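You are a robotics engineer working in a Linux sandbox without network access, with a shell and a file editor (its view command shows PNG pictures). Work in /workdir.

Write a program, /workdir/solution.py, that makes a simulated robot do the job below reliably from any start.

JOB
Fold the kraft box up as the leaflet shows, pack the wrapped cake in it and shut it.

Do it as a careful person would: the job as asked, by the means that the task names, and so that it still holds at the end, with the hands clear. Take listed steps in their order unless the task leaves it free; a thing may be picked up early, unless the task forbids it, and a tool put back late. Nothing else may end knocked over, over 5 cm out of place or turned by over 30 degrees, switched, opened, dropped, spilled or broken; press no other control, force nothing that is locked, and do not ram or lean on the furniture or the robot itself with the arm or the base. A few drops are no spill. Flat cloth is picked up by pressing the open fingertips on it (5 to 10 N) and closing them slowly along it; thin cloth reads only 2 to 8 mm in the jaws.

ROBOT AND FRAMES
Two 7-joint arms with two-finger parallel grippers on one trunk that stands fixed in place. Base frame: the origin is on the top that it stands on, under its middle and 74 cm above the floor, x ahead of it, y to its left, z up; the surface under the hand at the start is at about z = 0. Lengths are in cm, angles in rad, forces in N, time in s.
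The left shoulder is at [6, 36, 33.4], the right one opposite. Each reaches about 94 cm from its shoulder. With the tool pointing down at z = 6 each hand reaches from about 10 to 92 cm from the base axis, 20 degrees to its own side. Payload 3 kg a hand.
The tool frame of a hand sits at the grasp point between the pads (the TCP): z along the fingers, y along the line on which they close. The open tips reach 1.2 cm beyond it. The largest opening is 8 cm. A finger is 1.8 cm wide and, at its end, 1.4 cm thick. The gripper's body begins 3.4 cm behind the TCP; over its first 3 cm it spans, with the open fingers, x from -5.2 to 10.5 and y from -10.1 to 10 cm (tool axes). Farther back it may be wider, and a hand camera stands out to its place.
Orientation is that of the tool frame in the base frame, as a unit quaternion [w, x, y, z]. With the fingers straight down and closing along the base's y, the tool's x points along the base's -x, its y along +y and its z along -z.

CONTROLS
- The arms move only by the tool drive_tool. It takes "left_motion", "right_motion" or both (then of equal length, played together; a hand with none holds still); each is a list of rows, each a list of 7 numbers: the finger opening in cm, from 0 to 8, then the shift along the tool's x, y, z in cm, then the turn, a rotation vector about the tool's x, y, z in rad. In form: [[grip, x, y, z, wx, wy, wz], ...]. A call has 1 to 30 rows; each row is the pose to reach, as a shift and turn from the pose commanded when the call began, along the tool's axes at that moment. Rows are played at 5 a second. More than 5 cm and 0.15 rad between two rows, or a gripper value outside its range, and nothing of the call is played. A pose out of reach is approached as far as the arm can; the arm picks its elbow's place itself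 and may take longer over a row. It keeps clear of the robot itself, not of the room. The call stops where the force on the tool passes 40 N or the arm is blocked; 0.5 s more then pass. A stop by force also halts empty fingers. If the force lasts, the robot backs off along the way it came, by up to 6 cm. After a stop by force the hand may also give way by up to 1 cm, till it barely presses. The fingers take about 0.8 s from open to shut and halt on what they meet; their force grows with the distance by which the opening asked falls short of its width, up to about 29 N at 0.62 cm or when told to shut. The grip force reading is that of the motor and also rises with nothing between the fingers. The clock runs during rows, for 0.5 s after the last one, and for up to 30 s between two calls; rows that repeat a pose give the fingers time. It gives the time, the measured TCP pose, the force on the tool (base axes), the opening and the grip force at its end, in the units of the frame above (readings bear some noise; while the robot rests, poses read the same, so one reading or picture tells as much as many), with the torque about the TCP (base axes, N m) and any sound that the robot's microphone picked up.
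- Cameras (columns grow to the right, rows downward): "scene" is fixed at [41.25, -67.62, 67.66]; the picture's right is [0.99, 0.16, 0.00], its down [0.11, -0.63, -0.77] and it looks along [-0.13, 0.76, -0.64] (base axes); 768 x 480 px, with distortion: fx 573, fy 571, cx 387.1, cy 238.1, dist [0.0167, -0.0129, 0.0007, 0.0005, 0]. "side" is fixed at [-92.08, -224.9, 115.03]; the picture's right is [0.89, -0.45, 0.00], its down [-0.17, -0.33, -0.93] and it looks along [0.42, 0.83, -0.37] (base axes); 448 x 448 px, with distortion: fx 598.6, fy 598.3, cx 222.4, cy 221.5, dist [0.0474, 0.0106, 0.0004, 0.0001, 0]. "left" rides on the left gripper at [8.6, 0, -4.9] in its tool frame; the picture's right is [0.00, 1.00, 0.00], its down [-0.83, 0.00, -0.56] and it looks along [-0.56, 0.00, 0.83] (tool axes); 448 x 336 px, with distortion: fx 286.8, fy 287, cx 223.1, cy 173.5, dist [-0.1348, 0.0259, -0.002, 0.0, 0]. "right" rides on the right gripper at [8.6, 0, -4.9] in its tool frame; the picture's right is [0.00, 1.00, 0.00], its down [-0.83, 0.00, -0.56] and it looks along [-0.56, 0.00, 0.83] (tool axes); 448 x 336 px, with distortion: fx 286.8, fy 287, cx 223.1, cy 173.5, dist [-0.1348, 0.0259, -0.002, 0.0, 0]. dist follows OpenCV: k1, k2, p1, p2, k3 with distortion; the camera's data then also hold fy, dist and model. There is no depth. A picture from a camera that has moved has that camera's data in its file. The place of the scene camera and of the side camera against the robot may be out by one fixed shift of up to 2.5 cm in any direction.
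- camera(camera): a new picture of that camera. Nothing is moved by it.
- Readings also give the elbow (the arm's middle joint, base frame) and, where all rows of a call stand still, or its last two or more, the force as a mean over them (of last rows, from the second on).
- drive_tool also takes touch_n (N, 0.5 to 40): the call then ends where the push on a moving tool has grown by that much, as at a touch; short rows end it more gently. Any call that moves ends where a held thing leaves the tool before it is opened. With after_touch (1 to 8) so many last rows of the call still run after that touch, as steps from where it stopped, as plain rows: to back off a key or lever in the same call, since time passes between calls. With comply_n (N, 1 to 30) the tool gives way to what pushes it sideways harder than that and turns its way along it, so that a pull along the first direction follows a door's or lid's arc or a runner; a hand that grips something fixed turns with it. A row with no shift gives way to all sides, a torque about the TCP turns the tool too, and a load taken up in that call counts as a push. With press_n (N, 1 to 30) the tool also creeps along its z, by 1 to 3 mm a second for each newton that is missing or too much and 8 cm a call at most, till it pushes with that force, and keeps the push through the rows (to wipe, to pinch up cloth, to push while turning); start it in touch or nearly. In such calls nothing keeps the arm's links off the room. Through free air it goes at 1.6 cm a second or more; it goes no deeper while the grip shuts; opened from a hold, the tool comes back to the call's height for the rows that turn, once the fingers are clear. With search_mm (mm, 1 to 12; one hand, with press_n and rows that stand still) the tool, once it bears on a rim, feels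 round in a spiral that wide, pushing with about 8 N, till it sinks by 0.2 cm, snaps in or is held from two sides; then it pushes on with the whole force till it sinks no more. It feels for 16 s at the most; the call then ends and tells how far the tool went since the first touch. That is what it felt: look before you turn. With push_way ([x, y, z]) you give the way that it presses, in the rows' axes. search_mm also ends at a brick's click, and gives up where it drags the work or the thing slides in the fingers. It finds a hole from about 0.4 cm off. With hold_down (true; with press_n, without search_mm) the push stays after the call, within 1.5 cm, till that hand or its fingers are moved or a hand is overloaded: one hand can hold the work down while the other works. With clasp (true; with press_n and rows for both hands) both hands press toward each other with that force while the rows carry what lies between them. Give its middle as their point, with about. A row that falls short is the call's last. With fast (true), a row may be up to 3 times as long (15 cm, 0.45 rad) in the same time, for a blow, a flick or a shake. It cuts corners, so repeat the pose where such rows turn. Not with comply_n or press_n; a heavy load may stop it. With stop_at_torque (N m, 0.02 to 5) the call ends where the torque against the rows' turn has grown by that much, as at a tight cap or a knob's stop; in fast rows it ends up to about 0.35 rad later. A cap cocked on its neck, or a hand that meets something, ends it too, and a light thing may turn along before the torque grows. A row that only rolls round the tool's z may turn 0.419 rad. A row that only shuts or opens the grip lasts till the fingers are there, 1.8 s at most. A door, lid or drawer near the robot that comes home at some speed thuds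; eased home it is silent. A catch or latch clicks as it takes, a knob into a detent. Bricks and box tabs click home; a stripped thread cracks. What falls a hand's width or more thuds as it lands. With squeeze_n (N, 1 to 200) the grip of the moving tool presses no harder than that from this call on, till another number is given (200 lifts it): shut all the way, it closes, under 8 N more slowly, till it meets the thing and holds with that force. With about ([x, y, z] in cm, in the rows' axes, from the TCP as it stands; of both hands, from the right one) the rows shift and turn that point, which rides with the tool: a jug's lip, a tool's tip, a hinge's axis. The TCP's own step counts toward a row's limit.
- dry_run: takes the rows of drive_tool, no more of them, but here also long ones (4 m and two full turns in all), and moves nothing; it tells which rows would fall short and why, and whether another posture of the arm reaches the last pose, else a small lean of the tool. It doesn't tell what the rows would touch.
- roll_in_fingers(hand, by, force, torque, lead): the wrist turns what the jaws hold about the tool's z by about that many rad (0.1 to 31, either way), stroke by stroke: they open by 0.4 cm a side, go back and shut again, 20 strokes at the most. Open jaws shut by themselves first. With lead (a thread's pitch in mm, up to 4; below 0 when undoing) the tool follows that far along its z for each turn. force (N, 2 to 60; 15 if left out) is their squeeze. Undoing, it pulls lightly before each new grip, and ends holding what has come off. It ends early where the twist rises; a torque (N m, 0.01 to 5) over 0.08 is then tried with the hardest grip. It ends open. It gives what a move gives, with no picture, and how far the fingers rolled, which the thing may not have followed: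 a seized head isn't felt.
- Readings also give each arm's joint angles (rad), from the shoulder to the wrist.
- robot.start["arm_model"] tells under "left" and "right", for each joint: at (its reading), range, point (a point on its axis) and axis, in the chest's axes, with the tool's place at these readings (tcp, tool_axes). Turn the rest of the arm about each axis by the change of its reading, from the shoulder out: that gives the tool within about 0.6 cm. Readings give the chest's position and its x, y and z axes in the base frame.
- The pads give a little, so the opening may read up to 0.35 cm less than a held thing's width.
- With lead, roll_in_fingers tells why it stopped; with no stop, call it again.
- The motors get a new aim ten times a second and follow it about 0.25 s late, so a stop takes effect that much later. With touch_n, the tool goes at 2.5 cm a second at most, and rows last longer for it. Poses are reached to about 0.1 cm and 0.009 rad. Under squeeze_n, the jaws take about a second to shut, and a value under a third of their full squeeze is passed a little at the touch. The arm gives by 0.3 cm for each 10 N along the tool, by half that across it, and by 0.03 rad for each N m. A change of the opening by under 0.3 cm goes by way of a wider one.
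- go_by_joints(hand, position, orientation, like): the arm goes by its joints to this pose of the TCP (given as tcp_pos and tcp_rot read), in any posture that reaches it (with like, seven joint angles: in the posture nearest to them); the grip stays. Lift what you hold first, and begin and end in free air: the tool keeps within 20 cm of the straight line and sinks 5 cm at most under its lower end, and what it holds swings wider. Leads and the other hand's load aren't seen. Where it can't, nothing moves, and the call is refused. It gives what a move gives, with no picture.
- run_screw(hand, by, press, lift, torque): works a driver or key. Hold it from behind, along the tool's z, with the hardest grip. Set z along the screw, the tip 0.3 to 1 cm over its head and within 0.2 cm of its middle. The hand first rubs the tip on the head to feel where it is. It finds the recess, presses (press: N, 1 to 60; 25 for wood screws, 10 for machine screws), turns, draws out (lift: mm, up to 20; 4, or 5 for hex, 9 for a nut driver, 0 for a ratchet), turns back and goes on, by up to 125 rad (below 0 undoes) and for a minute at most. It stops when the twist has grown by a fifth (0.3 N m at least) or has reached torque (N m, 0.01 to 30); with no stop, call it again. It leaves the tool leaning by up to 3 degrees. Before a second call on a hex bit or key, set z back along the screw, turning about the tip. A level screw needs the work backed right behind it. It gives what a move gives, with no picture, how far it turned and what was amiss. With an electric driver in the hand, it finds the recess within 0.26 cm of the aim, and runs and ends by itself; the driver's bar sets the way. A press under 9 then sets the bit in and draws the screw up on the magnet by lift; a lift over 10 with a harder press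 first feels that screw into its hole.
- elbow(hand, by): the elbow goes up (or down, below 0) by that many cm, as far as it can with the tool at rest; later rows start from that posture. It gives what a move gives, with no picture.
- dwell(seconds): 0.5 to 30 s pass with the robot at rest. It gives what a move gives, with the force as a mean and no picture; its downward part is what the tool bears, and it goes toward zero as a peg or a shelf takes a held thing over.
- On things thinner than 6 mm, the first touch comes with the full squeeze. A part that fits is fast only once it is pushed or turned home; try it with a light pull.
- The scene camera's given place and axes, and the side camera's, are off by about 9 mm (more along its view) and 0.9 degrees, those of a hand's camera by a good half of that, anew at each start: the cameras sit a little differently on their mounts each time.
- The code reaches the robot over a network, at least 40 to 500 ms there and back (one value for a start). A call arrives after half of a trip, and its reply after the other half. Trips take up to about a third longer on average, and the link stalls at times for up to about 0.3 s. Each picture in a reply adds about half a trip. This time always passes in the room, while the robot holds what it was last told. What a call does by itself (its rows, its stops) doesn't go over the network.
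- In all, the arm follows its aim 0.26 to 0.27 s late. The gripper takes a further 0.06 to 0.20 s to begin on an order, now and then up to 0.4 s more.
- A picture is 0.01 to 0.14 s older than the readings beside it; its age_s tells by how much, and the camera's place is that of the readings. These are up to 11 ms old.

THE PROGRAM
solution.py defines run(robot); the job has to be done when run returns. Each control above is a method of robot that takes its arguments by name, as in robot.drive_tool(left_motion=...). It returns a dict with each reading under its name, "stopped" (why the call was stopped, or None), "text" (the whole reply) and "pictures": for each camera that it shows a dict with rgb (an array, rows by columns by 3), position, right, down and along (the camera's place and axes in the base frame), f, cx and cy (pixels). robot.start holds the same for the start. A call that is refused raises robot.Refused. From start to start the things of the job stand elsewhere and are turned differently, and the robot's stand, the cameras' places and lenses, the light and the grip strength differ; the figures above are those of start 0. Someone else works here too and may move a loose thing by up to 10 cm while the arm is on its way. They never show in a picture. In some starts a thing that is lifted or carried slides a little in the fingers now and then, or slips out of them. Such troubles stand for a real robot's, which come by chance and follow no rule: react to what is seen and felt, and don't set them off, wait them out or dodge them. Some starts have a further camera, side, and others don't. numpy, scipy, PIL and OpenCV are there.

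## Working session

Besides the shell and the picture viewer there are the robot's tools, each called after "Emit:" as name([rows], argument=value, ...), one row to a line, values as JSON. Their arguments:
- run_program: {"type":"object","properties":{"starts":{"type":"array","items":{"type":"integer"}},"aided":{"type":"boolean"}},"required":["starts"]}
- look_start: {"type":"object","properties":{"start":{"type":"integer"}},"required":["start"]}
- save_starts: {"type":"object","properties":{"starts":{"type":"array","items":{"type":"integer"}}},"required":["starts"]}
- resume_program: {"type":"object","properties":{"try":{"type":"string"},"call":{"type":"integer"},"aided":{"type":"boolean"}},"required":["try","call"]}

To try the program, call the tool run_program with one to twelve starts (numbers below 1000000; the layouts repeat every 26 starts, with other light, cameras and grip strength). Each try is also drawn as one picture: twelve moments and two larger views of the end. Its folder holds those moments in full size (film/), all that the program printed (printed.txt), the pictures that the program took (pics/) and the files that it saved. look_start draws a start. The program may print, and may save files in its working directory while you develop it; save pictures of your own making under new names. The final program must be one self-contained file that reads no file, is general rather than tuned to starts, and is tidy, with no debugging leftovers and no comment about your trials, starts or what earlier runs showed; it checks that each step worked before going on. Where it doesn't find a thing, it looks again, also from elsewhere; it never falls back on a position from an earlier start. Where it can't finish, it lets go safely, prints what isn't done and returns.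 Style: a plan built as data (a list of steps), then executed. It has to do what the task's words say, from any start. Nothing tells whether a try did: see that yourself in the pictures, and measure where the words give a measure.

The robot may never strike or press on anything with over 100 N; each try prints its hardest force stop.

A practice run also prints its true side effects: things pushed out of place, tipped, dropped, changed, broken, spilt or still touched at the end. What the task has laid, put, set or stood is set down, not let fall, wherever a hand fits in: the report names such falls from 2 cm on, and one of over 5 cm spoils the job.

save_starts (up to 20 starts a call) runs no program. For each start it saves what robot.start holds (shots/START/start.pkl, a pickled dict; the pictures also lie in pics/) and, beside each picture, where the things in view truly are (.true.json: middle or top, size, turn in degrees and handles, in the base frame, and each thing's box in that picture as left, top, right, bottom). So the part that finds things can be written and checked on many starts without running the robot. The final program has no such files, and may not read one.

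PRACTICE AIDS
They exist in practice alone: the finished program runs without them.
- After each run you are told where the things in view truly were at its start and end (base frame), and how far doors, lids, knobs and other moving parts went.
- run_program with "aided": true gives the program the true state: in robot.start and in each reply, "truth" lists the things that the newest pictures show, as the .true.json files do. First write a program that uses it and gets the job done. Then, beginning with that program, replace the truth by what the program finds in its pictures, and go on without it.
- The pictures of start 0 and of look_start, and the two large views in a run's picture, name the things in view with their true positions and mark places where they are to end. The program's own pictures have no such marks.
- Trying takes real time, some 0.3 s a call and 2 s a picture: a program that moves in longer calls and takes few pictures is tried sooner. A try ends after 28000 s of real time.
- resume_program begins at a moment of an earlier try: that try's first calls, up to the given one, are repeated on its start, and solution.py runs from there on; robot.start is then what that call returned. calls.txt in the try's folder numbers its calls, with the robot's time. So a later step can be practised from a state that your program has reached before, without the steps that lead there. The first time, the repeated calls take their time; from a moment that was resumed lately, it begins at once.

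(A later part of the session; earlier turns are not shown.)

```bash
cd /workdir; cat src/c_ops.py
```

```text
# ---------------------------------------------------------------- the folds, as data
# A fold is a list of moves in the box frame. A move is (kind, paths, options); paths gives each of the
# roles 'work' and 'hold' its waypoints (position, axes, opening).

TIP, FINGER_X, FINGER_Y = 1.23, 0.9, 1.45
PINCHES = {'front': [(0, 0, 1), (0, 0, -1)] + [(end, lean, 1) for end in (1, -1) for lean in (15, 30)],
           **{('wing', s): [(end, lean, 1) for end in (1, -1) for lean in (0, 25)] for s in (1, -1)}}
PRESSES = [(u, v, yaw) for u, v in ((0, 0), (0, 19), (0, -9.5)) for yaw in (0, 90, 180, 270)]


def move(kind, options=None, **paths):
    return kind, {role: p if isinstance(p, list) else [p] for role, p in paths.items()}, options or {}


def fold(moves, states, after, grasp=None, ground=()):
    """states: the crease angles that the card passes through; ground: points that need the table under them."""
    return dict(moves=moves, states=states, after=after, grasp=grasp,
                ground=np.array([(u, v, 0) for u, v in [*rect(-6, 6, -4, 4), *ground]], float))


def shifted(way, by, opening=None):
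    return way[0] + by, way[1], way[2] if opening is None else opening


def pinch_way(flap, end, lean, flip, angle=90):
    """The jaws on a raised flap: at its middle, or toward one end and leaning away over it."""
    _, crease, way, _ = PANELS[flap]
    along = (end or 1) * (EU if flap == 'front' else EV)
    point = crease + ((5.8 * way + 5.5 * along if end else 5.1 * way) if flap == 'front' else 4.7 * way + 20.5 * EV)
    return on_panel({flap: angle}, flap, point, -sin(lean) * along - cos(lean) * way, flip * along)


def press_way(u, v, yaw):
    """An edge of the shut fingers on the flat card."""
    R = tool(-UP, vec(cos(yaw), sin(yaw), 0)) @ turn(rad(15) * EU)
    return vec(u, v, CARD) - R @ vec(0, FINGER_Y, TIP), R, 0


def prop_way(point, away, lean, flip):
    """Two fingertips that press on a point from above, with the hand leaning toward away."""
    R = tool(-sin(lean) * away - cos(lean) * UP, flip * away)
    return point - R @ vec(flip * FINGER_X, 0, TIP), R, 3


def propped(role, stay, moves):
    return [move('enter', **{role: shifted(stay, 7 * UP)}), move('press', **{role: stay}), *moves,
            move('go', **{role: shifted(stay, 8 * UP)})]


def hand_gap(way, points):
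    """Gap between the body of a hand and raised points of the card."""
    centres, points = way[0] + HAND[2:, :3] @ way[1].T, points[points[:, 2] > 1]
    return (cKDTree(points).query(centres)[0] - HAND[2:, 3]).min()


def rolled(way, side, angle, pivot):
    """A waypoint that rides on the box as its one side is lifted about a line pivot cm toward the other."""
    R, at = turn(-side * rad(angle) * EV), -side * pivot * EU
    return at + R @ (way[0] - at), R @ way[1], way[2]


def on_panel(angles, name, point, z, x, opening=0):
    """A waypoint that is fixed to a panel; point, z and x are given as the blank lies flat."""
    R, t = hinged(angles)[name]
    return R @ point + t, R @ tool(z, x), opening


class Flap:
    """The moves of a nose, that is the side of the shut fingers, on a flap of the flat blank."""

    def __init__(self, state, name, along, flip, role):
        _, crease, self.way, _ = PANELS[name]
        self.name, self.now, self.flip, self.role = name, state.get(name, 0), flip, role
        self.length, self.depth, middle = {'front': (WALL, 11.4, 3.5 * along * EU), 'tuck': (TUCK, 11.2, 2 * along * EU)}.get(
            name, (WING, 14.5, (20.5 + along) * EV))
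        self.foot = crease + middle
        self.ground = [(self.foot + k * self.way)[:2] for k in (3, -self.depth - 1)]

    def nose(self, angle, r, lean=22, lift=0.0):
        R = tool(-sin(lean) * self.way - cos(lean) * UP, self.flip * self.way)
        corner = (r * cos(angle) + 0.1 * sin(angle)) * self.way + (0.1 + r * sin(angle) - 0.1 * cos(angle) + lift) * UP
        return self.foot + corner - R @ vec(-self.flip * FINGER_X, 0, TIP), R, 0

    def move(self, kind, path, **options):
        return move(kind, options, **{self.role: path})

    def prop(self, turned, lean, flip):
        """Where the other hand holds the flap's parent down."""
        return prop_way(self.foot - self.depth * self.way + CARD * UP, yawed(rad(turned)) @ -self.way, lean, flip)

    def push(self, goal, r=3.8):
        """Catch the edge if it lies flat, then push the flap over."""
        nose, edge = self.nose, self.length
        moves = [self.move('enter', nose(0, edge + 1.5, lift=10))] if self.now > 10 else [
            self.move('enter', nose(0, edge + 0.6, 0, 7)),
            self.move('settle', [nose(0, edge + 0.5, 0, 0.6), nose(0, edge + 0.4, 0, 0.06)]),
            self.move('go', nose(0, edge - 0.5, 0, 0.06), step=0.3),
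            self.move('go', [nose(a, edge - 0.5, 0, 0.06) for a in np.linspace(7, 42, 6)]),
            self.move('go', nose(0, edge + 1.5, 10, 5))]
        first = max(self.now - 25, 9)
        over = [nose(a, np.interp(a, [9, 50, 100], [edge - 0.6, edge - 2, r])) for a in np.linspace(first, goal, 14)]
        return moves + [self.move('go', [nose(first, edge + 1.2), *over])]

    def leave(self, goal):
        return self.move('go', [self.nose(a, 4.5) for a in np.linspace(goal - 20, goal / 2 - 15, 4)] + [self.nose(goal / 2 - 5, 11, 10)])

    def states(self, state, goal):
        return [{**state, self.name: a} for a in (self.now, 45, 90, (90 + goal) / 2, goal)]


def rest(angle):
    """The angle that a crease springs back to."""
    return round(0.62 * (angle - 10))


def pause(seconds):
    return move('wait', dict(seconds=seconds))


def fold_flap(state, name, along, goal, flip, hold_turn, hold_flip, hold_lean):
    """Fold one flap while its parent is held down."""
    flap = Flap(state, name, along, flip, 'work')
    stay, states = flap.prop(hold_turn, hold_lean, hold_flip), flap.states(state, goal)
    if hand_gap(stay, card_points(*states[1:])) > 0.8:
        return fold(propped('hold', stay, [*flap.push(goal), pause(4), flap.leave(goal)]), states[:3], {name: rest(goal)},
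                    ground=flap.ground)


def fold_wings(state, s, flip, other_flip):
    """Fold one wing flat, and hold the lid down by it while the other is folded."""
    first, second = Flap(state, ('wing', s), 0, flip, 'work'), Flap(state, ('wing', -s), 0, other_flip, 'hold')
    if second.now < 10:
        moves = [*propped('hold', first.prop(0, 22, other_flip), [*first.push(155, 4.4), move('bear', work=[])]),
                 *second.push(157), pause(5), second.leave(157), first.leave(172)]
        after = {first.name: 103, second.name: 92}
        return fold(moves, [state, {**state, first.name: 45, second.name: 45}, {**state, **after}], after,
                    ground=first.ground + second.ground)


def raise_walls(state, along, flip, prop_flip, s, wing_flip, lean):
    """Fold the front wall flat and hold the base by it; carry the lid over the base by a wing, so the back wall folds."""
    def angles(back, pitch, wing=85):
        return {**state, ('wing', s): wing, 'back': back, 'lid': pitch - back}

    def wing_way(*key):
        return on_panel(angles(*key), ('wing', s), vec(s * (WING_U + 4.2), 20.5, 0), -s * cos(lean) * EU - sin(lean) * EV, wing_flip * EV)

    if state.get(('wing', s), 0) < 95:
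        return None
    front, take = Flap(state, 'front', along, flip, 'hold'), wing_way(0, 0, 100)
    over = [(b, np.interp(b, [0, 25, 90], [0, -3, 0])) for b in (0, 12, 25, 40, 55, 70, 85, 100, 115, 130, 143, 157)]
    back = [(b, 0) for b in (135, 115, 95)]
    moves = [
        *propped('work', front.prop(0, 25, prop_flip), [*front.push(155, 5), move('bear', hold=[])]),
        move('enter', work=shifted(take, 7 * UP, 4)),
        move('go', work=shifted(take, 0, 4)),
        move('pinch', dict(force=200), work=take),
        *[move('go', dict(step=1), work=wing_way(*k)) for k in over],
        pause(5),
        move('go', work=[wing_way(*k) for k in back]),
        front.leave(172),
        move('go', work=[shifted(wing_way(*back[-1]), 0, 4), shifted(wing_way(*back[-1]), 7 * UP, 4)])]
    after = {'front': 103, 'back': 92, 'lid': -92, ('wing', s): 93}
    return fold(moves, [*front.states(state, 90)[:3], angles(12, 0), angles(60, 0)], after, ground=front.ground)


def turn_ear(state, wall, s, flip, hold_turn, hold_flip):
    """Take an ear between the fingers from above and turn it well past square."""
    w = 1 if wall == 'back' else -1

    def fork(angle, opening=0, aside=0.0, lift=0):
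        way, out = s * cos(angle) * EU - w * sin(angle) * EV, s * sin(angle) * EU + w * cos(angle) * EV
        return vec(s * EAR_U, w * HALF_V, 5.7 + lift) + 4.3 * way + aside * out, tool(-UP, flip * way), opening

    moves = [
        move('enter', work=fork(35, 5, 2.3, 7)),
        move('settle', work=fork(35, 5, 2.3, 3.5)),
        move('go', dict(step=1.5), work=[fork(35, 5, 2.3), fork(35, 3, 1), fork(35, 1.5)]),
        move('pinch', dict(force=6), work=fork(35)),
        move('go', work=[fork(a) for a in np.linspace(50, 140, 7)]),
        move('wait', dict(seconds=5)),
        move('go', work=[fork(a) for a in (125, 110, 95, 82)] + [fork(82, 2.5), fork(82, 2.5), fork(82, 2.5, lift=6)])]
    stay = prop_way(vec(-s * 19.5, 0, CARD), yawed(rad(hold_turn)) @ (-s * EU), 20, hold_flip)
    if hand_gap(stay, card_points(state)) > 0.8:
        return fold(propped('hold', stay, moves), [state], {(wall + ' ear', s): 80}, ground=[(-s * 21, 0)])


def roll_side(state, s, flip, hold_lean):
    """Lift the side's three panels, curl them over the ears and squeeze the inner wall home."""
    def at(u, z):
        return vec(s * u, 0, z)

    def inner(outer, heading, r, under=0.1):
        mid = (outer + heading) / 2
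        return at(HALF_U + WALL * cos(outer) + TOP * cos(mid) + r * cos(heading) + under * sin(heading),
                  0.1 + WALL * sin(outer) + TOP * sin(mid) + r * sin(heading) - under * cos(heading))

    def jaws(point, across, lean, opening):
        """The waypoint that has the point of the fingertips' line that is across cm outward of their middle here."""
        z, y = at(-sin(lean), -cos(lean)), at(cos(lean), -sin(lean))
        return point - TIP * z - across * y, tool(z, -flip * EV), opening

    def vee(outer, heading, r, height):
        a, b = inner(outer, heading, r), at(HALF_U + height * cos(outer) + 0.1, 0.1 + height * sin(outer))
        return jaws((a + b) / 2, 0, np.degrees(np.arctan2(a[2] - b[2], s * (b[0] - a[0]))), norm(b - a))

    grasp = ('front', -s, hold_lean, 1)
    stay = pinch_way(*grasp)
    lifts = [(8, jaws(at(21, 3.5), 4, 30, 8)), (4, jaws(at(20.6, 5), 4, 30, 8)), (0, jaws(inner(24, 42, 5.2), 4, 28, 8))]
    curl = [jaws(inner(o, h, 5), g / 2, 25, g) for o, h, g in ((36, 62, 8), (48, 84, 7), (60, 108, 6), (72, 132, 5), (82, 155, 4))]
    again = [jaws(inner(o, h, 5), -3.5 - FINGER_Y * k, 40, 7) for o, h, k in ((45, 85, 1), (58, 110, 1), (68, 132, 1))]
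    squeeze = [vee(*k) for k in ((76, 152, 4.5, 5.7), (85, 180, 4.3, 5), (89, 210, 4.3, 4), (90, 240, 4.3, 3.3), (90, 258, 4.3, 3.1))]
    home = jaws(at(HALF_U - TOP / 2, 3.1), 0, 0, 0)
    moves = [
        move('go', hold=rolled(stay, s, 10, 11)),
        move('enter', work=jaws(at(26.5, 9), 4, 30, 8)),
        move('settle', work=jaws(at(24.5, 4.5), 4, 30, 8)),
        move('go', dict(step=1.5), work=[jaws(at(23, 1.6), 4, 30, 8), jaws(at(21.1, 1.6), 4, 30, 8)]),
        move('go', dict(step=1.5), work=[w for _, w in lifts], hold=[rolled(stay, s, a, 11) for a, _ in lifts]),
        move('go', dict(step=1.5), work=curl),
        move('wait', dict(seconds=2)),
        move('go', work=[curl[-2], curl[-3], jaws(at(17, 11), 3.5, 25, 7), jaws(at(19, 16), 3.5, 30, 7),
                         jaws(at(20, 15), -5, 35, 7), jaws(at(19, 10), -5, 40, 7)]),
        move('go', dict(step=1.5), work=again),
        *[move('go', dict(step=1), work=w) for w in squeeze],
        move('pinch', dict(force=200), work=home),
        move('go', work=[shifted(home, 0, 3), shifted(home, 0, 3), shifted(home, 9 * UP, 3)])]
    shut = {('outer', s): 90, ('top', s): 90, ('inner', s): 90, ('front ear', s): 90, ('back ear', s): 90}
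    return fold(moves, [state, {**state, ('outer', s): 10}, {**state, ('outer', s): 40, ('top', s): 15}], shut, grasp)


def variants(build, state, *choices):
    return [dict(job, choice=c) for c in product(*choices) if (job := build(state, *c))]
```

```bash
cd /workdir; cat src/d_plan.py src/e_rig.py
```

```text
# ---------------------------------------------------------------- where and how to work

AMPLE = 2.2


def park_way(hand):
    return vec(32, 48 * SIDE[hand], 36), tool(-UP, -EU), 8


def grasp_way(grasp):
    return press_way(*grasp) if grasp in PRESSES else pinch_way(*grasp)


def grasps_in(state):
    """The ways to hold the box: by its best upright flap, else by pressing on it."""
    for flap, ways in PINCHES.items():
        if state.get(flap, 0) > 35:
            return [(flap, *way) for way in ways]
    return PRESSES


def key_frames(moves, first):
    """The pairs of hand poses that a fold passes through, the most different first; a parked hand is left out."""
    now, frames = dict(first), []
    for _, paths, _ in moves:
        for ways in zip(*paths.values()):
            now.update(zip(paths, ways))
            frames.append(dict(now))
    marks = np.array([[np.r_[f[r][0], 12 * f[r][1].ravel()] if r in f else np.full(12, 99.0) for r in ('work', 'hold')]
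                      for f in frames])
    chosen, far = [], norm(marks - marks[0], axis=-1).max(-1) % 200 + 1e3
    while far.max() > 2.5:
        chosen.append(far.argmax())
        far = np.minimum(far, norm(marks - marks[chosen[-1]], axis=-1).max(-1))
    return [frames[i] for i in chosen]


class Room:
    """What stands about on the table, and how much room that leaves to the card and the arms (cm)."""

    def __init__(self, tray, cake, leaflet, edges):
        self.tray, self.cake, self.leaflet, self.edges = tray, cake, leaflet, edges
        self.parked = {h: posture(h, *park_way(h)[:2])[2] for h in SIDE}

    def things_gap(self, P):
        d = block_gap(P, self.tray, TRAY)
        if self.cake is not None:
            d = np.minimum(d, block_gap(P, self.cake, CAKE))
        if self.leaflet is not None:
            d = np.minimum(d, block_gap(P, self.leaflet, LEAFLET, sloped=True))
        return d

    def on_table(self, places, points):
        x = placed(places, points)[..., 0]
        return np.minimum(x.min(-1) - self.edges[0], self.edges[1] - x.max(-1))

    def card_room(self, places, points):
        room = np.empty(len(places))
        for i in range(0, len(places), 2000):
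            P = placed(places[i:i + 2000], points)
            room[i:i + 2000] = np.minimum(self.things_gap(P).min(-1) - 0.5,
                                          body_gap(P[:, points[:, 2] > 0.5]).min(-1, initial=99) - 1)
        return room

    def arm_room(self, hand, p, R):
        q, spare, S = posture(hand, p, R)
        gap = (np.minimum(body_gap(S, SIDE[hand]), self.things_gap(S)) - RADII)[..., :-2].min(-1)
        return np.minimum(spare, gap), S, q

    def frame_room(self, places, ways):
        """Room for hands whose waypoints are given in the box frame; a hand without one is parked."""
        room, spheres = np.full(len(places), np.inf), dict(self.parked)
        for hand, (p, R, _) in ways.items():
            mine, spheres[hand], _ = self.arm_room(hand, *posed(places, p, R))
            room = np.minimum(room, mine)
        live = room > -1
        left, right = (S[live] if S.ndim == 3 else S for S in spheres.values())
        room[live] = np.minimum(room[live], arm_gap(left, right) - 1)
        return room

    def fold_room(self, places, room, job, worker, least):
        """Room for a fold at each place; room is what the card alone has there."""
        hands = {'work': worker, 'hold': OTHER[worker]}
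        room = np.minimum(room, self.on_table(places, job['ground']))
        for frame in key_frames(job['moves'], {'hold': pinch_way(*job['grasp'])} if job['grasp'] else {}):
            live = np.flatnonzero(room > least)
            if len(live):
                ways = {hands[role]: way for role, way in frame.items()}
                room[live] = np.minimum(room[live], self.frame_room(places[live], ways))
        return room


def shortfall(room):
    return np.maximum(AMPLE - room, 0) ** 2


class Routes:
    """The cheapest ways to slide the card from its place to any other, with changes of grasp."""

    def __init__(self, room, place, state, held):
        self.room, self.place, self.flat = room, place, grasps_in(state) == PRESSES
        self.points = card_points(state)
        self.grasps = list(product(SIDE, grasps_in(state)))
        self.least = min(0.3, self.card_room(place[None])[0] - 0.7)
        steps = np.arange(-4, 41, 2.0) + place[0] % 2, np.arange(-31, 31, 2.0) + (place[1] + 1) % 2
        grid = np.stack(np.meshgrid(*steps, place[2] + rad(np.arange(0, 10 if self.flat else 360, 10)), indexing='ij'), -1)
        self.places = grid.reshape(-1, 3)
        self.start = np.argmin(norm(self.places - place, axis=1))
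        self.places[self.start] = place
        n, card = len(self.places), self.card_room(self.places)
        live = np.flatnonzero(card > self.least)
        index = np.arange(n).reshape(grid.shape[:3])
        a = np.r_[index[1:].ravel(), index[:, 1:].ravel(), index.ravel()]
        b = np.r_[index[:-1].ravel(), index[:, :-1].ravel(), np.roll(index, 1, 2).ravel()]
        rows, columns, costs = [], [], []
        for k, grasp in enumerate(self.grasps, 1):
            arm = np.full(n, -np.inf)
            arm[live] = self.grasp_room(self.places[live], grasp)
            good, cost = arm > 0.3, 0.2 + 0.1 * shortfall(np.maximum(np.minimum(arm, card), -5))
            link, takes = good[a] & good[b], np.flatnonzero(good)
            rows += [k * n + a[link], takes]
            columns += [k * n + b[link], k * n + takes]
            costs += [(cost[a] + cost[b])[link] / 2, 3 + 5 * cost[takes]]
        graph = sparse.csr_matrix((np.concatenate(costs), (np.concatenate(rows), np.concatenate(columns))),
                                  shape=(n * (len(self.grasps) + 1),) * 2)
        first = self.start + (n * (1 + self.grasps.index(held)) if held in self.grasps else 0)
        cost, self.before = dijkstra(graph, False, first, return_predecessors=True)
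        self.cost = cost.reshape(-1, n)

    def card_room(self, places):
        ground = np.pad(rect(-3, 3, -3, 9 if self.flat else 3), ((0, 0), (0, 1)))
        return np.minimum(self.room.card_room(places, self.points), self.room.on_table(places, ground))

    def grasp_room(self, places, grasp):
        way = grasp_way(grasp[1])
        room = self.room.frame_room(places, {grasp[0]: way})
        return np.minimum(room, self.room.on_table(places, way[0][None]) - 4) if self.flat else room

    def layer(self, grasp):
        return 1 + self.grasps.index(grasp) if grasp else 0

    def legs(self, goal, grasp):
        """The way to a place as a list of (grasp, places), with needless corners cut."""
        n, nodes = len(self.places), [self.layer(grasp) * len(self.places) + goal]
        while self.before[nodes[-1]] >= 0:
            nodes.append(self.before[nodes[-1]])
        return [(self.grasps[k - 1], self.straightened(self.grasps[k - 1], self.places[[i % n for i in run]]))
                for k, run in groupby(nodes[::-1], lambda i: i // n) if k]

    def straightened(self, grasp, places):
        def room(P):
            return np.minimum(self.card_room(P), self.grasp_room(P, grasp))

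        places[:, 2] = np.unwrap(places[:, 2])
        had, path, i = np.minimum(room(places), AMPLE), [places[:1]], 0
        while i < len(places) - 1:
            for j in range(len(places) - 1, i, -1):
                line = np.linspace(places[i], places[j], 2 + int(norm((places[j] - places[i]) * [1, 1, 16]) / 1.5))[1:]
                if j == i + 1 or room(line).min() > had[i:j + 1].min() - 0.2:
                    break
            path.append(line)
            i = j
        return np.concatenate(path)


def choose(routes, jobs, reluctance=1):
    """The variant of a fold, the working hand and the place that leave most room for least sliding about."""
    best, room, cards = (np.inf,), routes.room, {}
    for job, worker in product(jobs, SIDE):
        grasp = (OTHER[worker], job['grasp']) if job['grasp'] else None
        travel = reluctance * routes.cost[routes.layer(grasp)]
        live = np.flatnonzero(travel < best[0])
        key = repr(job['states'])
        if key not in cards:
            cards[key] = room.card_room(routes.places, card_points(*job['states']))
        spare = room.fold_room(routes.places[live], cards[key][live], job, worker, -0.5)
        cost = np.where(spare > -0.5, travel[live] + 6 * shortfall(spare), np.inf)
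        if len(live) and cost.min() < best[0]:
            i = cost.argmin()
            best = cost[i], job, worker, grasp, live[i], spare[i]
    if len(best) == 1:
        raise Failed('there is no place with room for it')
    _, job, worker, grasp, goal, spare = best
    return job, worker, routes.legs(goal, grasp), routes.places[goal], spare


# ---------------------------------------------------------------- driving the robot

class Rig:
    """The robot's controls, with absolute waypoints in the base frame."""

    def __init__(self, robot):
        self.robot, self.last = robot, robot.start
        self.aim = {hand: self.measured(hand) for hand in SIDE}

    def call(self, control, **arguments):
        reply = getattr(self.robot, control)(**arguments)
        if 'left_tcp_pos' in reply:
            self.last = reply
        DEBUG.reply(reply)
        return reply

    def reading(self, hand, name):
        return np.array(self.last[f'{hand}_{name}'], float)

    def measured(self, hand):
        R = Rotation.from_quat(np.roll(self.reading(hand, 'tcp_rot'), -1)).as_matrix()
        return self.reading(hand, 'tcp_pos'), R, float(np.clip(self.reading(hand, 'gripper_width'), 0, 8))

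    def resync(self, hand):
        """Count further moves from where the hand really is."""
        self.aim[hand] = *self.measured(hand)[:2], self.aim[hand][2]

    def play(self, paths, step=4.0, **options):
        """Move hands through waypoints; tells whether they came to the end."""
        rows, at = {hand: [] for hand in paths}, {hand: self.aim[hand] for hand in paths}
        for ways in zip(*paths.values()):
            to = dict(zip(paths, ways))
            turns = {h: rotvec(at[h][1].T @ to[h][1]) for h in paths}
            n = max(1, *(int(np.ceil(max(norm(to[h][0] - at[h][0]) / step, norm(turns[h]) / 0.14) - 1e-6)) for h in paths))
            for h in paths:
                (p, R, g), (q, _, G) = at[h], to[h]
                rows[h] += [(p + (q - p) * k, R @ turn(turns[h] * k), g + (G - g) * k) for k in np.arange(1, n + 1) / n]
            at = to
        for i in range(0, max(map(len, rows.values())), 30):
            motions = {}
            for h in paths:
                p0, R0, _ = self.aim[h]
                motions[h + '_motion'] = [np.r_[np.clip(g, 0, 8), R0.T @ (p - p0), rotvec(R0.T @ R)].tolist()
                                          for p, R, g in rows[h][i:i + 30]]
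            reply = self.call('drive_tool', **motions, **options)
            self.aim.update({h: rows[h][i:i + 30][-1] for h in paths})
            if reply['stopped'] or 'out of reach' in reply['text']:
                for h in paths:
                    self.resync(h)
                return False
        return True

    def go(self, paths, **options):
        if not self.play(paths, **options):
            raise Failed('a hand was stopped on its way')

    def settle(self, hand, way):
        """Reach a waypoint in free air as exactly as the readings allow."""
        for _ in range(3):
            self.resync(hand)
            self.go({hand: [way, way]})
            miss = abs(self.measured(hand)[0] - way[0])
            if miss.max() < 0.05 and miss[2] < 0.025:
                break
        self.resync(hand)

    def jump(self, hand, p, R, q, splits=2):
        """Go by the joints to a pose; a way that is refused is taken in halves."""
        try:
            reply = self.call('go_by_joints', hand=hand, position=p.tolist(), like=q.tolist(),
                              orientation=np.roll(Rotation.from_matrix(R).as_quat(), 1).tolist())
        except self.robot.Refused as e:
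            DEBUG.log('   jump refused', splits, str(e)[:150])
            if not splits:
                return self.go({hand: [(p, R, self.aim[hand][2])]})
            half = (self.reading(hand, 'joint angles') + q) / 2
            self.jump(hand, *(x[0] for x in forward(hand, half[None])), half, splits - 1)
            return self.jump(hand, p, R, q, splits - 1)
        self.resync(hand)
        if reply['stopped']:
            raise Failed('an arm was stopped on its way')
```

```bash
cd /workdir; cat src/g_run.py src/x_dev.py feas.py
```

```text
class Job:
    """The state of the work: the box's place and creases, and which hand holds it how."""

    def __init__(self, robot):
        self.rig = Rig(robot)
        self.state, self.held = {}, None
        self.room = self.place = None
        self.random = np.random.default_rng(0)

    def world(self, way, place=None):
        return *posed(self.place if place is None else place, *way[:2]), way[2]

    # ---- free moves

    def path_room(self, hand, corners):
        """Room along straight runs in joint space."""
        q = np.concatenate([np.linspace(a, b, 3 + int(norm(b - a) / 0.12)) for a, b in zip(corners, corners[1:])])
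        p, R = forward(hand, q)
        _, _, S = posture(hand, p, R)
        other = posture(OTHER[hand], *self.rig.measured(OTHER[hand])[:2])[2]
        card = cKDTree(placed(self.place, card_points(self.state))).query(S)[0]
        gap = np.minimum.reduce([body_gap(S, SIDE[hand]), self.room.things_gap(S), card - 0.5, S[..., 2]]) - RADII
        return np.minimum(gap[:, :-2].min(-1), arm_gap(S, other))

    def travel(self, hand, way):
        """Bring a free hand to a waypoint in the base frame, clear of everything."""
        start, goal = self.rig.measured(hand), way
        q0, q1 = self.rig.reading(hand, 'joint angles'), posture(hand, *goal[:2])[0]

        def stop(p, R):
            q, spare, _ = posture(hand, p, R)
            return [(p, R, q)] if spare > 0 else None

        def detour():
            share = self.random.random()
            p, R = forward(hand, (q0 + share * (q1 - q0))[None] * [1, 1, 0, 1, 1, 1, 1])
            return stop(p[0] + self.random.normal(0, 7, 3) + 9 * UP, R[0])

        rise, drop = (stop(p + 8 * UP - 5 * R[:, 2], R) for p, R, _ in (start, goal))
        options = [[], rise, drop, rise and drop and rise + drop]
        options += [detour() for _ in range(20)] + [(rise or []) + (detour() or []) + (drop or []) for _ in range(40)]
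        best = -np.inf, None
        for stops in (o for o in options if o is not None):
            room = self.path_room(hand, [q0, *(s[2] for s in stops), q1])
            score = room.min() - min(2.5, room[0], room[-1])
            if score > best[0]:
                best = score, stops
            if score > -0.3:
                break
        DEBUG.log('   travel', hand, 'stops', len(best[1]), 'score %.1f' % best[0])
        for p, R, q in [*best[1], (*goal[:2], q1)]:
            self.rig.jump(hand, p, R, q)
        if abs(self.rig.aim[hand][2] - way[2]) > 0.01:
            self.rig.go({hand: [way]})

    def park(self, hand):
        way = park_way(hand)
        if norm(self.rig.measured(hand)[0] - way[0]) > 1:
            self.travel(hand, (*way[:2], self.rig.aim[hand][2]))

    # ---- holding and sliding the box

    def press(self, hand, way, force, stay=True):
        self.rig.go({hand: [shifted(way, 0.7 * UP)]})
        self.rig.resync(hand)
        self.rig.play({hand: [shifted(way, -0.4 * UP)]}, step=0.2, touch_n=4)
        self.bear(hand, force, stay, 1)

    def bear(self, hand, force, stay=True, rows=8):
        down = (self.rig.aim[hand][1].T @ -UP).tolist()
        self.rig.play({hand: [self.rig.aim[hand]] * rows}, press_n=force, push_way=down, hold_down=stay)
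        self.rig.resync(hand)

    def take(self, hand, grasp):
        way = self.world(grasp_way(grasp))
        if grasp in PRESSES:
            self.travel(hand, shifted(way, 7 * UP))
            self.press(hand, way, 7, stay=False)
        else:
            slant = np.clip(self.state[grasp[0]], 65, 105)
            near = self.world(pinch_way(*grasp, slant))
            aside = self.world(pinch_way(*grasp, self.state[grasp[0]]))[0] - near[0]
            self.travel(hand, shifted(near, aside - 7 * near[1][:, 2], 5))
            self.rig.go({hand: [shifted(near, aside, 5)]})
            self.rig.go({hand: [shifted(near, aside, 0)]}, squeeze_n=4)
            DEBUG.state(self, 'take1', hand)
            self.rig.go({hand: [near, *(self.world(pinch_way(*grasp, a)) for a in np.linspace(slant, 90, 4)[1:])]}, step=1)
            DEBUG.state(self, 'take2', hand)
            self.rig.settle(hand, way)
            self.rig.go({hand: [way]}, squeeze_n=200)
            DEBUG.state(self, 'take3', hand)
            self.state[grasp[0]] = min(self.state[grasp[0]], 98)
        self.held = hand, grasp

    def release(self):
        if self.held:
            (hand, grasp), self.held = self.held, None
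            way = self.rig.aim[hand]
            if grasp not in PRESSES:
                slant = np.clip(self.state[grasp[0]], 60, 105)
                self.rig.go({hand: [self.world(pinch_way(*grasp, a)) for a in np.linspace(90, slant, 4)[1:]]})
                way = shifted(self.rig.aim[hand], 0, 4)
                self.rig.go({hand: [way]})
            self.rig.go({hand: [shifted(way, -8 * way[1][:, 2])]})

    def slide(self, legs):
        for (hand, grasp), places in legs:
            if self.held != (hand, grasp):
                self.release()
                self.park(OTHER[hand])
                self.find_box()
                self.take(hand, grasp)
            if len(places) > 1:
                self.park(OTHER[hand])
                p, R, opening = self.rig.aim[hand]
                Z = yawed(self.place[2]).T
                way = Z @ (p - self.place * [1, 1, 0]), Z @ R, opening
                if grasp in PRESSES:
                    path = [self.world(way, self.place + 1.15 * (place - self.place)) for place in places[1:]]
                    self.rig.go({hand: path}, step=0.8, press_n=7, push_way=(R.T @ -UP).tolist())
                    self.rig.resync(hand)
                else:
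                    self.rig.go({hand: [self.world(way, place) for place in places[1:]]})
                self.place = places[-1]
            DEBUG.state(self, 'slid')
            if grasp in PRESSES:
                self.release()
                return

    # ---- folds

    def perform(self, build, *choices):
        jobs = variants(build, self.state, *choices)
        for n in range(5):
            job, worker, legs, _, spare = choose(Routes(self.room, self.place, self.state, self.held), jobs, 1 + 3 * n)
            DEBUG.log('==', build.__name__, worker, job['choice'], 'spare %.1f' % spare,
                      [(g, (p[-1] * [1, 1, 57.3]).round()) for g, p in legs])
            self.slide(legs)
            if not job['grasp']:
                self.release()
            self.find_box()
            if not any(len(places) > 1 for _, places in legs):
                break
        if not job['grasp']:
            for hand in SIDE:
                self.park(hand)
        hands = {'work': worker, 'hold': OTHER[worker]}
        for kind, paths, options in job['moves']:
            paths = {hands[role]: [self.world(way) for way in path] for role, path in paths.items()}
            self.act(kind, paths, **options)
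            DEBUG.state(self, kind, worker)
        self.state = {**self.state, **job['after']}
        DEBUG.look(self)

    def act(self, kind, paths, seconds=0, force=0, step=4.0):
        hand, path = next(iter(paths.items()), (None, None))
        if kind == 'enter':
            self.travel(hand, path[0])
            DEBUG.look(self, hand)
        elif kind == 'go':
            self.rig.go(paths, step=step)
        elif kind == 'settle':
            for way in path:
                self.rig.settle(hand, way)
        elif kind == 'press':
            self.press(hand, path[0], 20)
        elif kind == 'bear':
            self.bear(hand, 20)
        elif kind == 'pinch':
            self.rig.go({hand: [shifted(path[0], 0, self.rig.aim[hand][2])]}, step=1)
            self.rig.go(paths, squeeze_n=force)
        elif kind == 'wait':
            self.rig.call('dwell', seconds=seconds)


BOTH, LEANS = (1, -1), (15, 30)
PLAN = [
    (fold_flap, ('front', ('wing', 1), ('wing', -1)), BOTH, (100,), BOTH, (0, 50, -50), BOTH, (10, 25)),
    (fold_wings, BOTH, BOTH, BOTH),
    (raise_walls, BOTH, BOTH, BOTH, BOTH, BOTH, (0, 15)),
    *[(turn_ear, (wall,), (s,), BOTH if wall == 'front' else (1,), (0, 45, -45), BOTH) for s in BOTH for wall in ('front', 'back')],
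    *[(roll_side, (s,), (1,), LEANS) for s in BOTH]]


import builtins, pickle
SHORT={'front wall':'F','back wall':'B','left front ear':'lfe','right front ear':'rfe','left back ear':'lbe','right back ear':'rbe','left outer wall':'lo','left wall top':'lt','left inner wall':'li','right outer wall':'ro','right wall top':'rt','right inner wall':'ri','lid':'L','left lid wing':'lw','right lid wing':'rw','tuck flap':'T'}
class Debug:
    def __init__(s): s.f=None; s.T={}; s.fresh={}; s.n=0; s.pics=True
    def log(s,*a):
        if s.f is None: s.f=open('log.txt','w')
        builtins.print(*a,file=s.f,flush=True)
    def reply(s,r,count=1):
        s.n+=count
        tr=r.get('truth') or []
        s.fresh={x['name']:x for x in (tr['things'] if isinstance(tr,dict) else tr)}; s.T.update(s.fresh)
        for l in r.get('text','').split('\n'):
            if l and 'as much as was asked' not in l and not l.startswith(('left_','right_','chest','time_s','right joints','left joints','truth','picture','stops so','hardest press','taken')): s.log('   !!',l[:200])
    def angles(s): return ' '.join('%s=%.0f'%(SHORT[n[10:]],x['now']) for n,x in sorted(s.fresh.items()) if n[10:] in SHORT and abs(x['now'])>0.7)
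    def state(s,job,tag,h=None):
        h=h or (job.held[0] if job.held else 'left'); Z=yawed(job.place[2]).T; g=job.rig
        b=s.fresh.get('kraft box')
        s.log('%3d %-6s'%(s.n,tag),h[0],(Z@(g.measured(h)[0]-job.place*[1,1,0])).round(1),'F',(Z@g.reading(h,'contact_force')).round(0),'g=%.2f'%g.measured(h)[2],'|',s.angles(),('box %s %s t%s'%(b['centre'],b.get('yaw'),b.get('tilt')) if b else ''),'t=%.0f'%g.last['time_s'],'q3',*['%.2f'%g.reading(k,'joint angles')[2] for k in SIDE],'gap %.1f'%arm_gap(*[posture(k,*g.measured(k)[:2])[2] for k in SIDE]))
    def look(s,job,h=None):
        if s.pics:
            for c in ([h] if h else ['scene']): job.rig.call('camera',camera=c)
            if not h: s.log('  ALL',' '.join('%s=%.0f'%(SHORT[n[10:]],x['now']) for n,x in sorted(s.T.items()) if n[10:] in SHORT and abs(x['now'])>0.7))
DEBUG=Debug()
def true_place(T):
    t=T['kraft box']; c=vec(*t['centre'][:2],0); yaw=rad(t['yaw']); best=0
    for n,at in (('lid',None),('tuck flap',None),('back wall',(0,HALF_V)),('front wall',(0,-HALF_V))):
        x=T.get('kraft box '+n)
        if x and at is None and abs(x['pivot'][2]-0.1)<0.06 and n in [k[10:] for k in DEBUG.fresh]:
            d=vec(*x['pivot'])-c
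            if norm(d)>best: best=norm(d); y2=np.arctan2(d[1],d[0])-np.pi/2
    if best and abs(wrap(y2-yaw))<0.02: yaw=y2
    return c+yaw*UP
def truth_find_box(self):
    if self.held and self.state: return
    for c in ('scene','side','left','right'):
        if 'kraft box' in DEBUG.fresh: break
        try: self.rig.call('camera',camera=c)
        except self.rig.robot.Refused: pass
    if 'kraft box' in DEBUG.fresh:
        p=true_place(DEBUG.T); DEBUG.log('   find_box',(p*[1,1,57.3]).round(1),None if self.place is None else (self.place*[1,1,57.3]).round(1)); self.place=p
    else: DEBUG.log('   find_box: not in view')
def truth_room(job):
    T=DEBUG.T; pl=lambda t:vec(t['centre'][0],t['centre'][1],rad(t['yaw'])); b=pl(T['kraft box']); c=pl(T['wrapped cake'])
    if abs(wrap(b[2]+np.pi/2))<1.2: return Room(c,c,pl(T['box leaflet']),(-6,70))
    return Room(c,c,vec(b[0]-44,b[1],rad(90)),(-42,35 if b[0]>18 else 29 if b[0]<10 else 31))
import sys,time,pickle
exec(''.join(open(f'src/{f}.py').read() for f in('a_geo','b_arm','c_ops','d_plan')))
s=open('src/g_run.py').read(); exec(s[s.index('BOTH, '):])
L=pickle.load(open('lay.pkl','rb'))
def pl(t): return vec(t[0][0],t[0][1],rad(t[2]))
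def room_of(s):
    l=L[s]; b=pl(l['kraft box']); c=pl(l['wrapped cake'])
    if 'box leaflet' in l: lf=pl(l['box leaflet']); e=(-6,70)
    else: lf=vec(b[0]-44,b[1],rad(90)); e=(-42,{10:29,8:35,15:35,20:35}.get(s,31))
    return Room(c,c,lf,e),b
if __name__=='__main__':
  N=int(sys.argv[1])
  for s in map(int,sys.argv[2:]):
    room,place=room_of(s); state={}; held=None; print('==',s,place[:2],np.degrees(place[2]).round())
    for b,*ch in PLAN[:N]:
        t=time.time(); r=Routes(room,place,state,held); t1=time.time(); jobs=variants(b,state,*ch); name=b.__name__
        try: job,w,legs,place,spare=choose(r,jobs)
        except Failed: print(name,'NONE',np.isfinite(r.cost[0]).sum()); job=jobs[0]; state={**state,**job['after']}; held=None; continue
        print('%-10s %-5s %s spare %.1f'%(name,w,np.r_[place[:2],np.degrees(wrap(place[2]))].round(),spare),job['choice'],[(g[0][0],g[1][1:],len(p)) for g,p in legs],'%.0f+%.0fs'%(t1-t,time.time()-t1),flush=True)
        state={**state,**job['after']}; held=(OTHER[w],job['grasp']) if job['grasp'] else None
```

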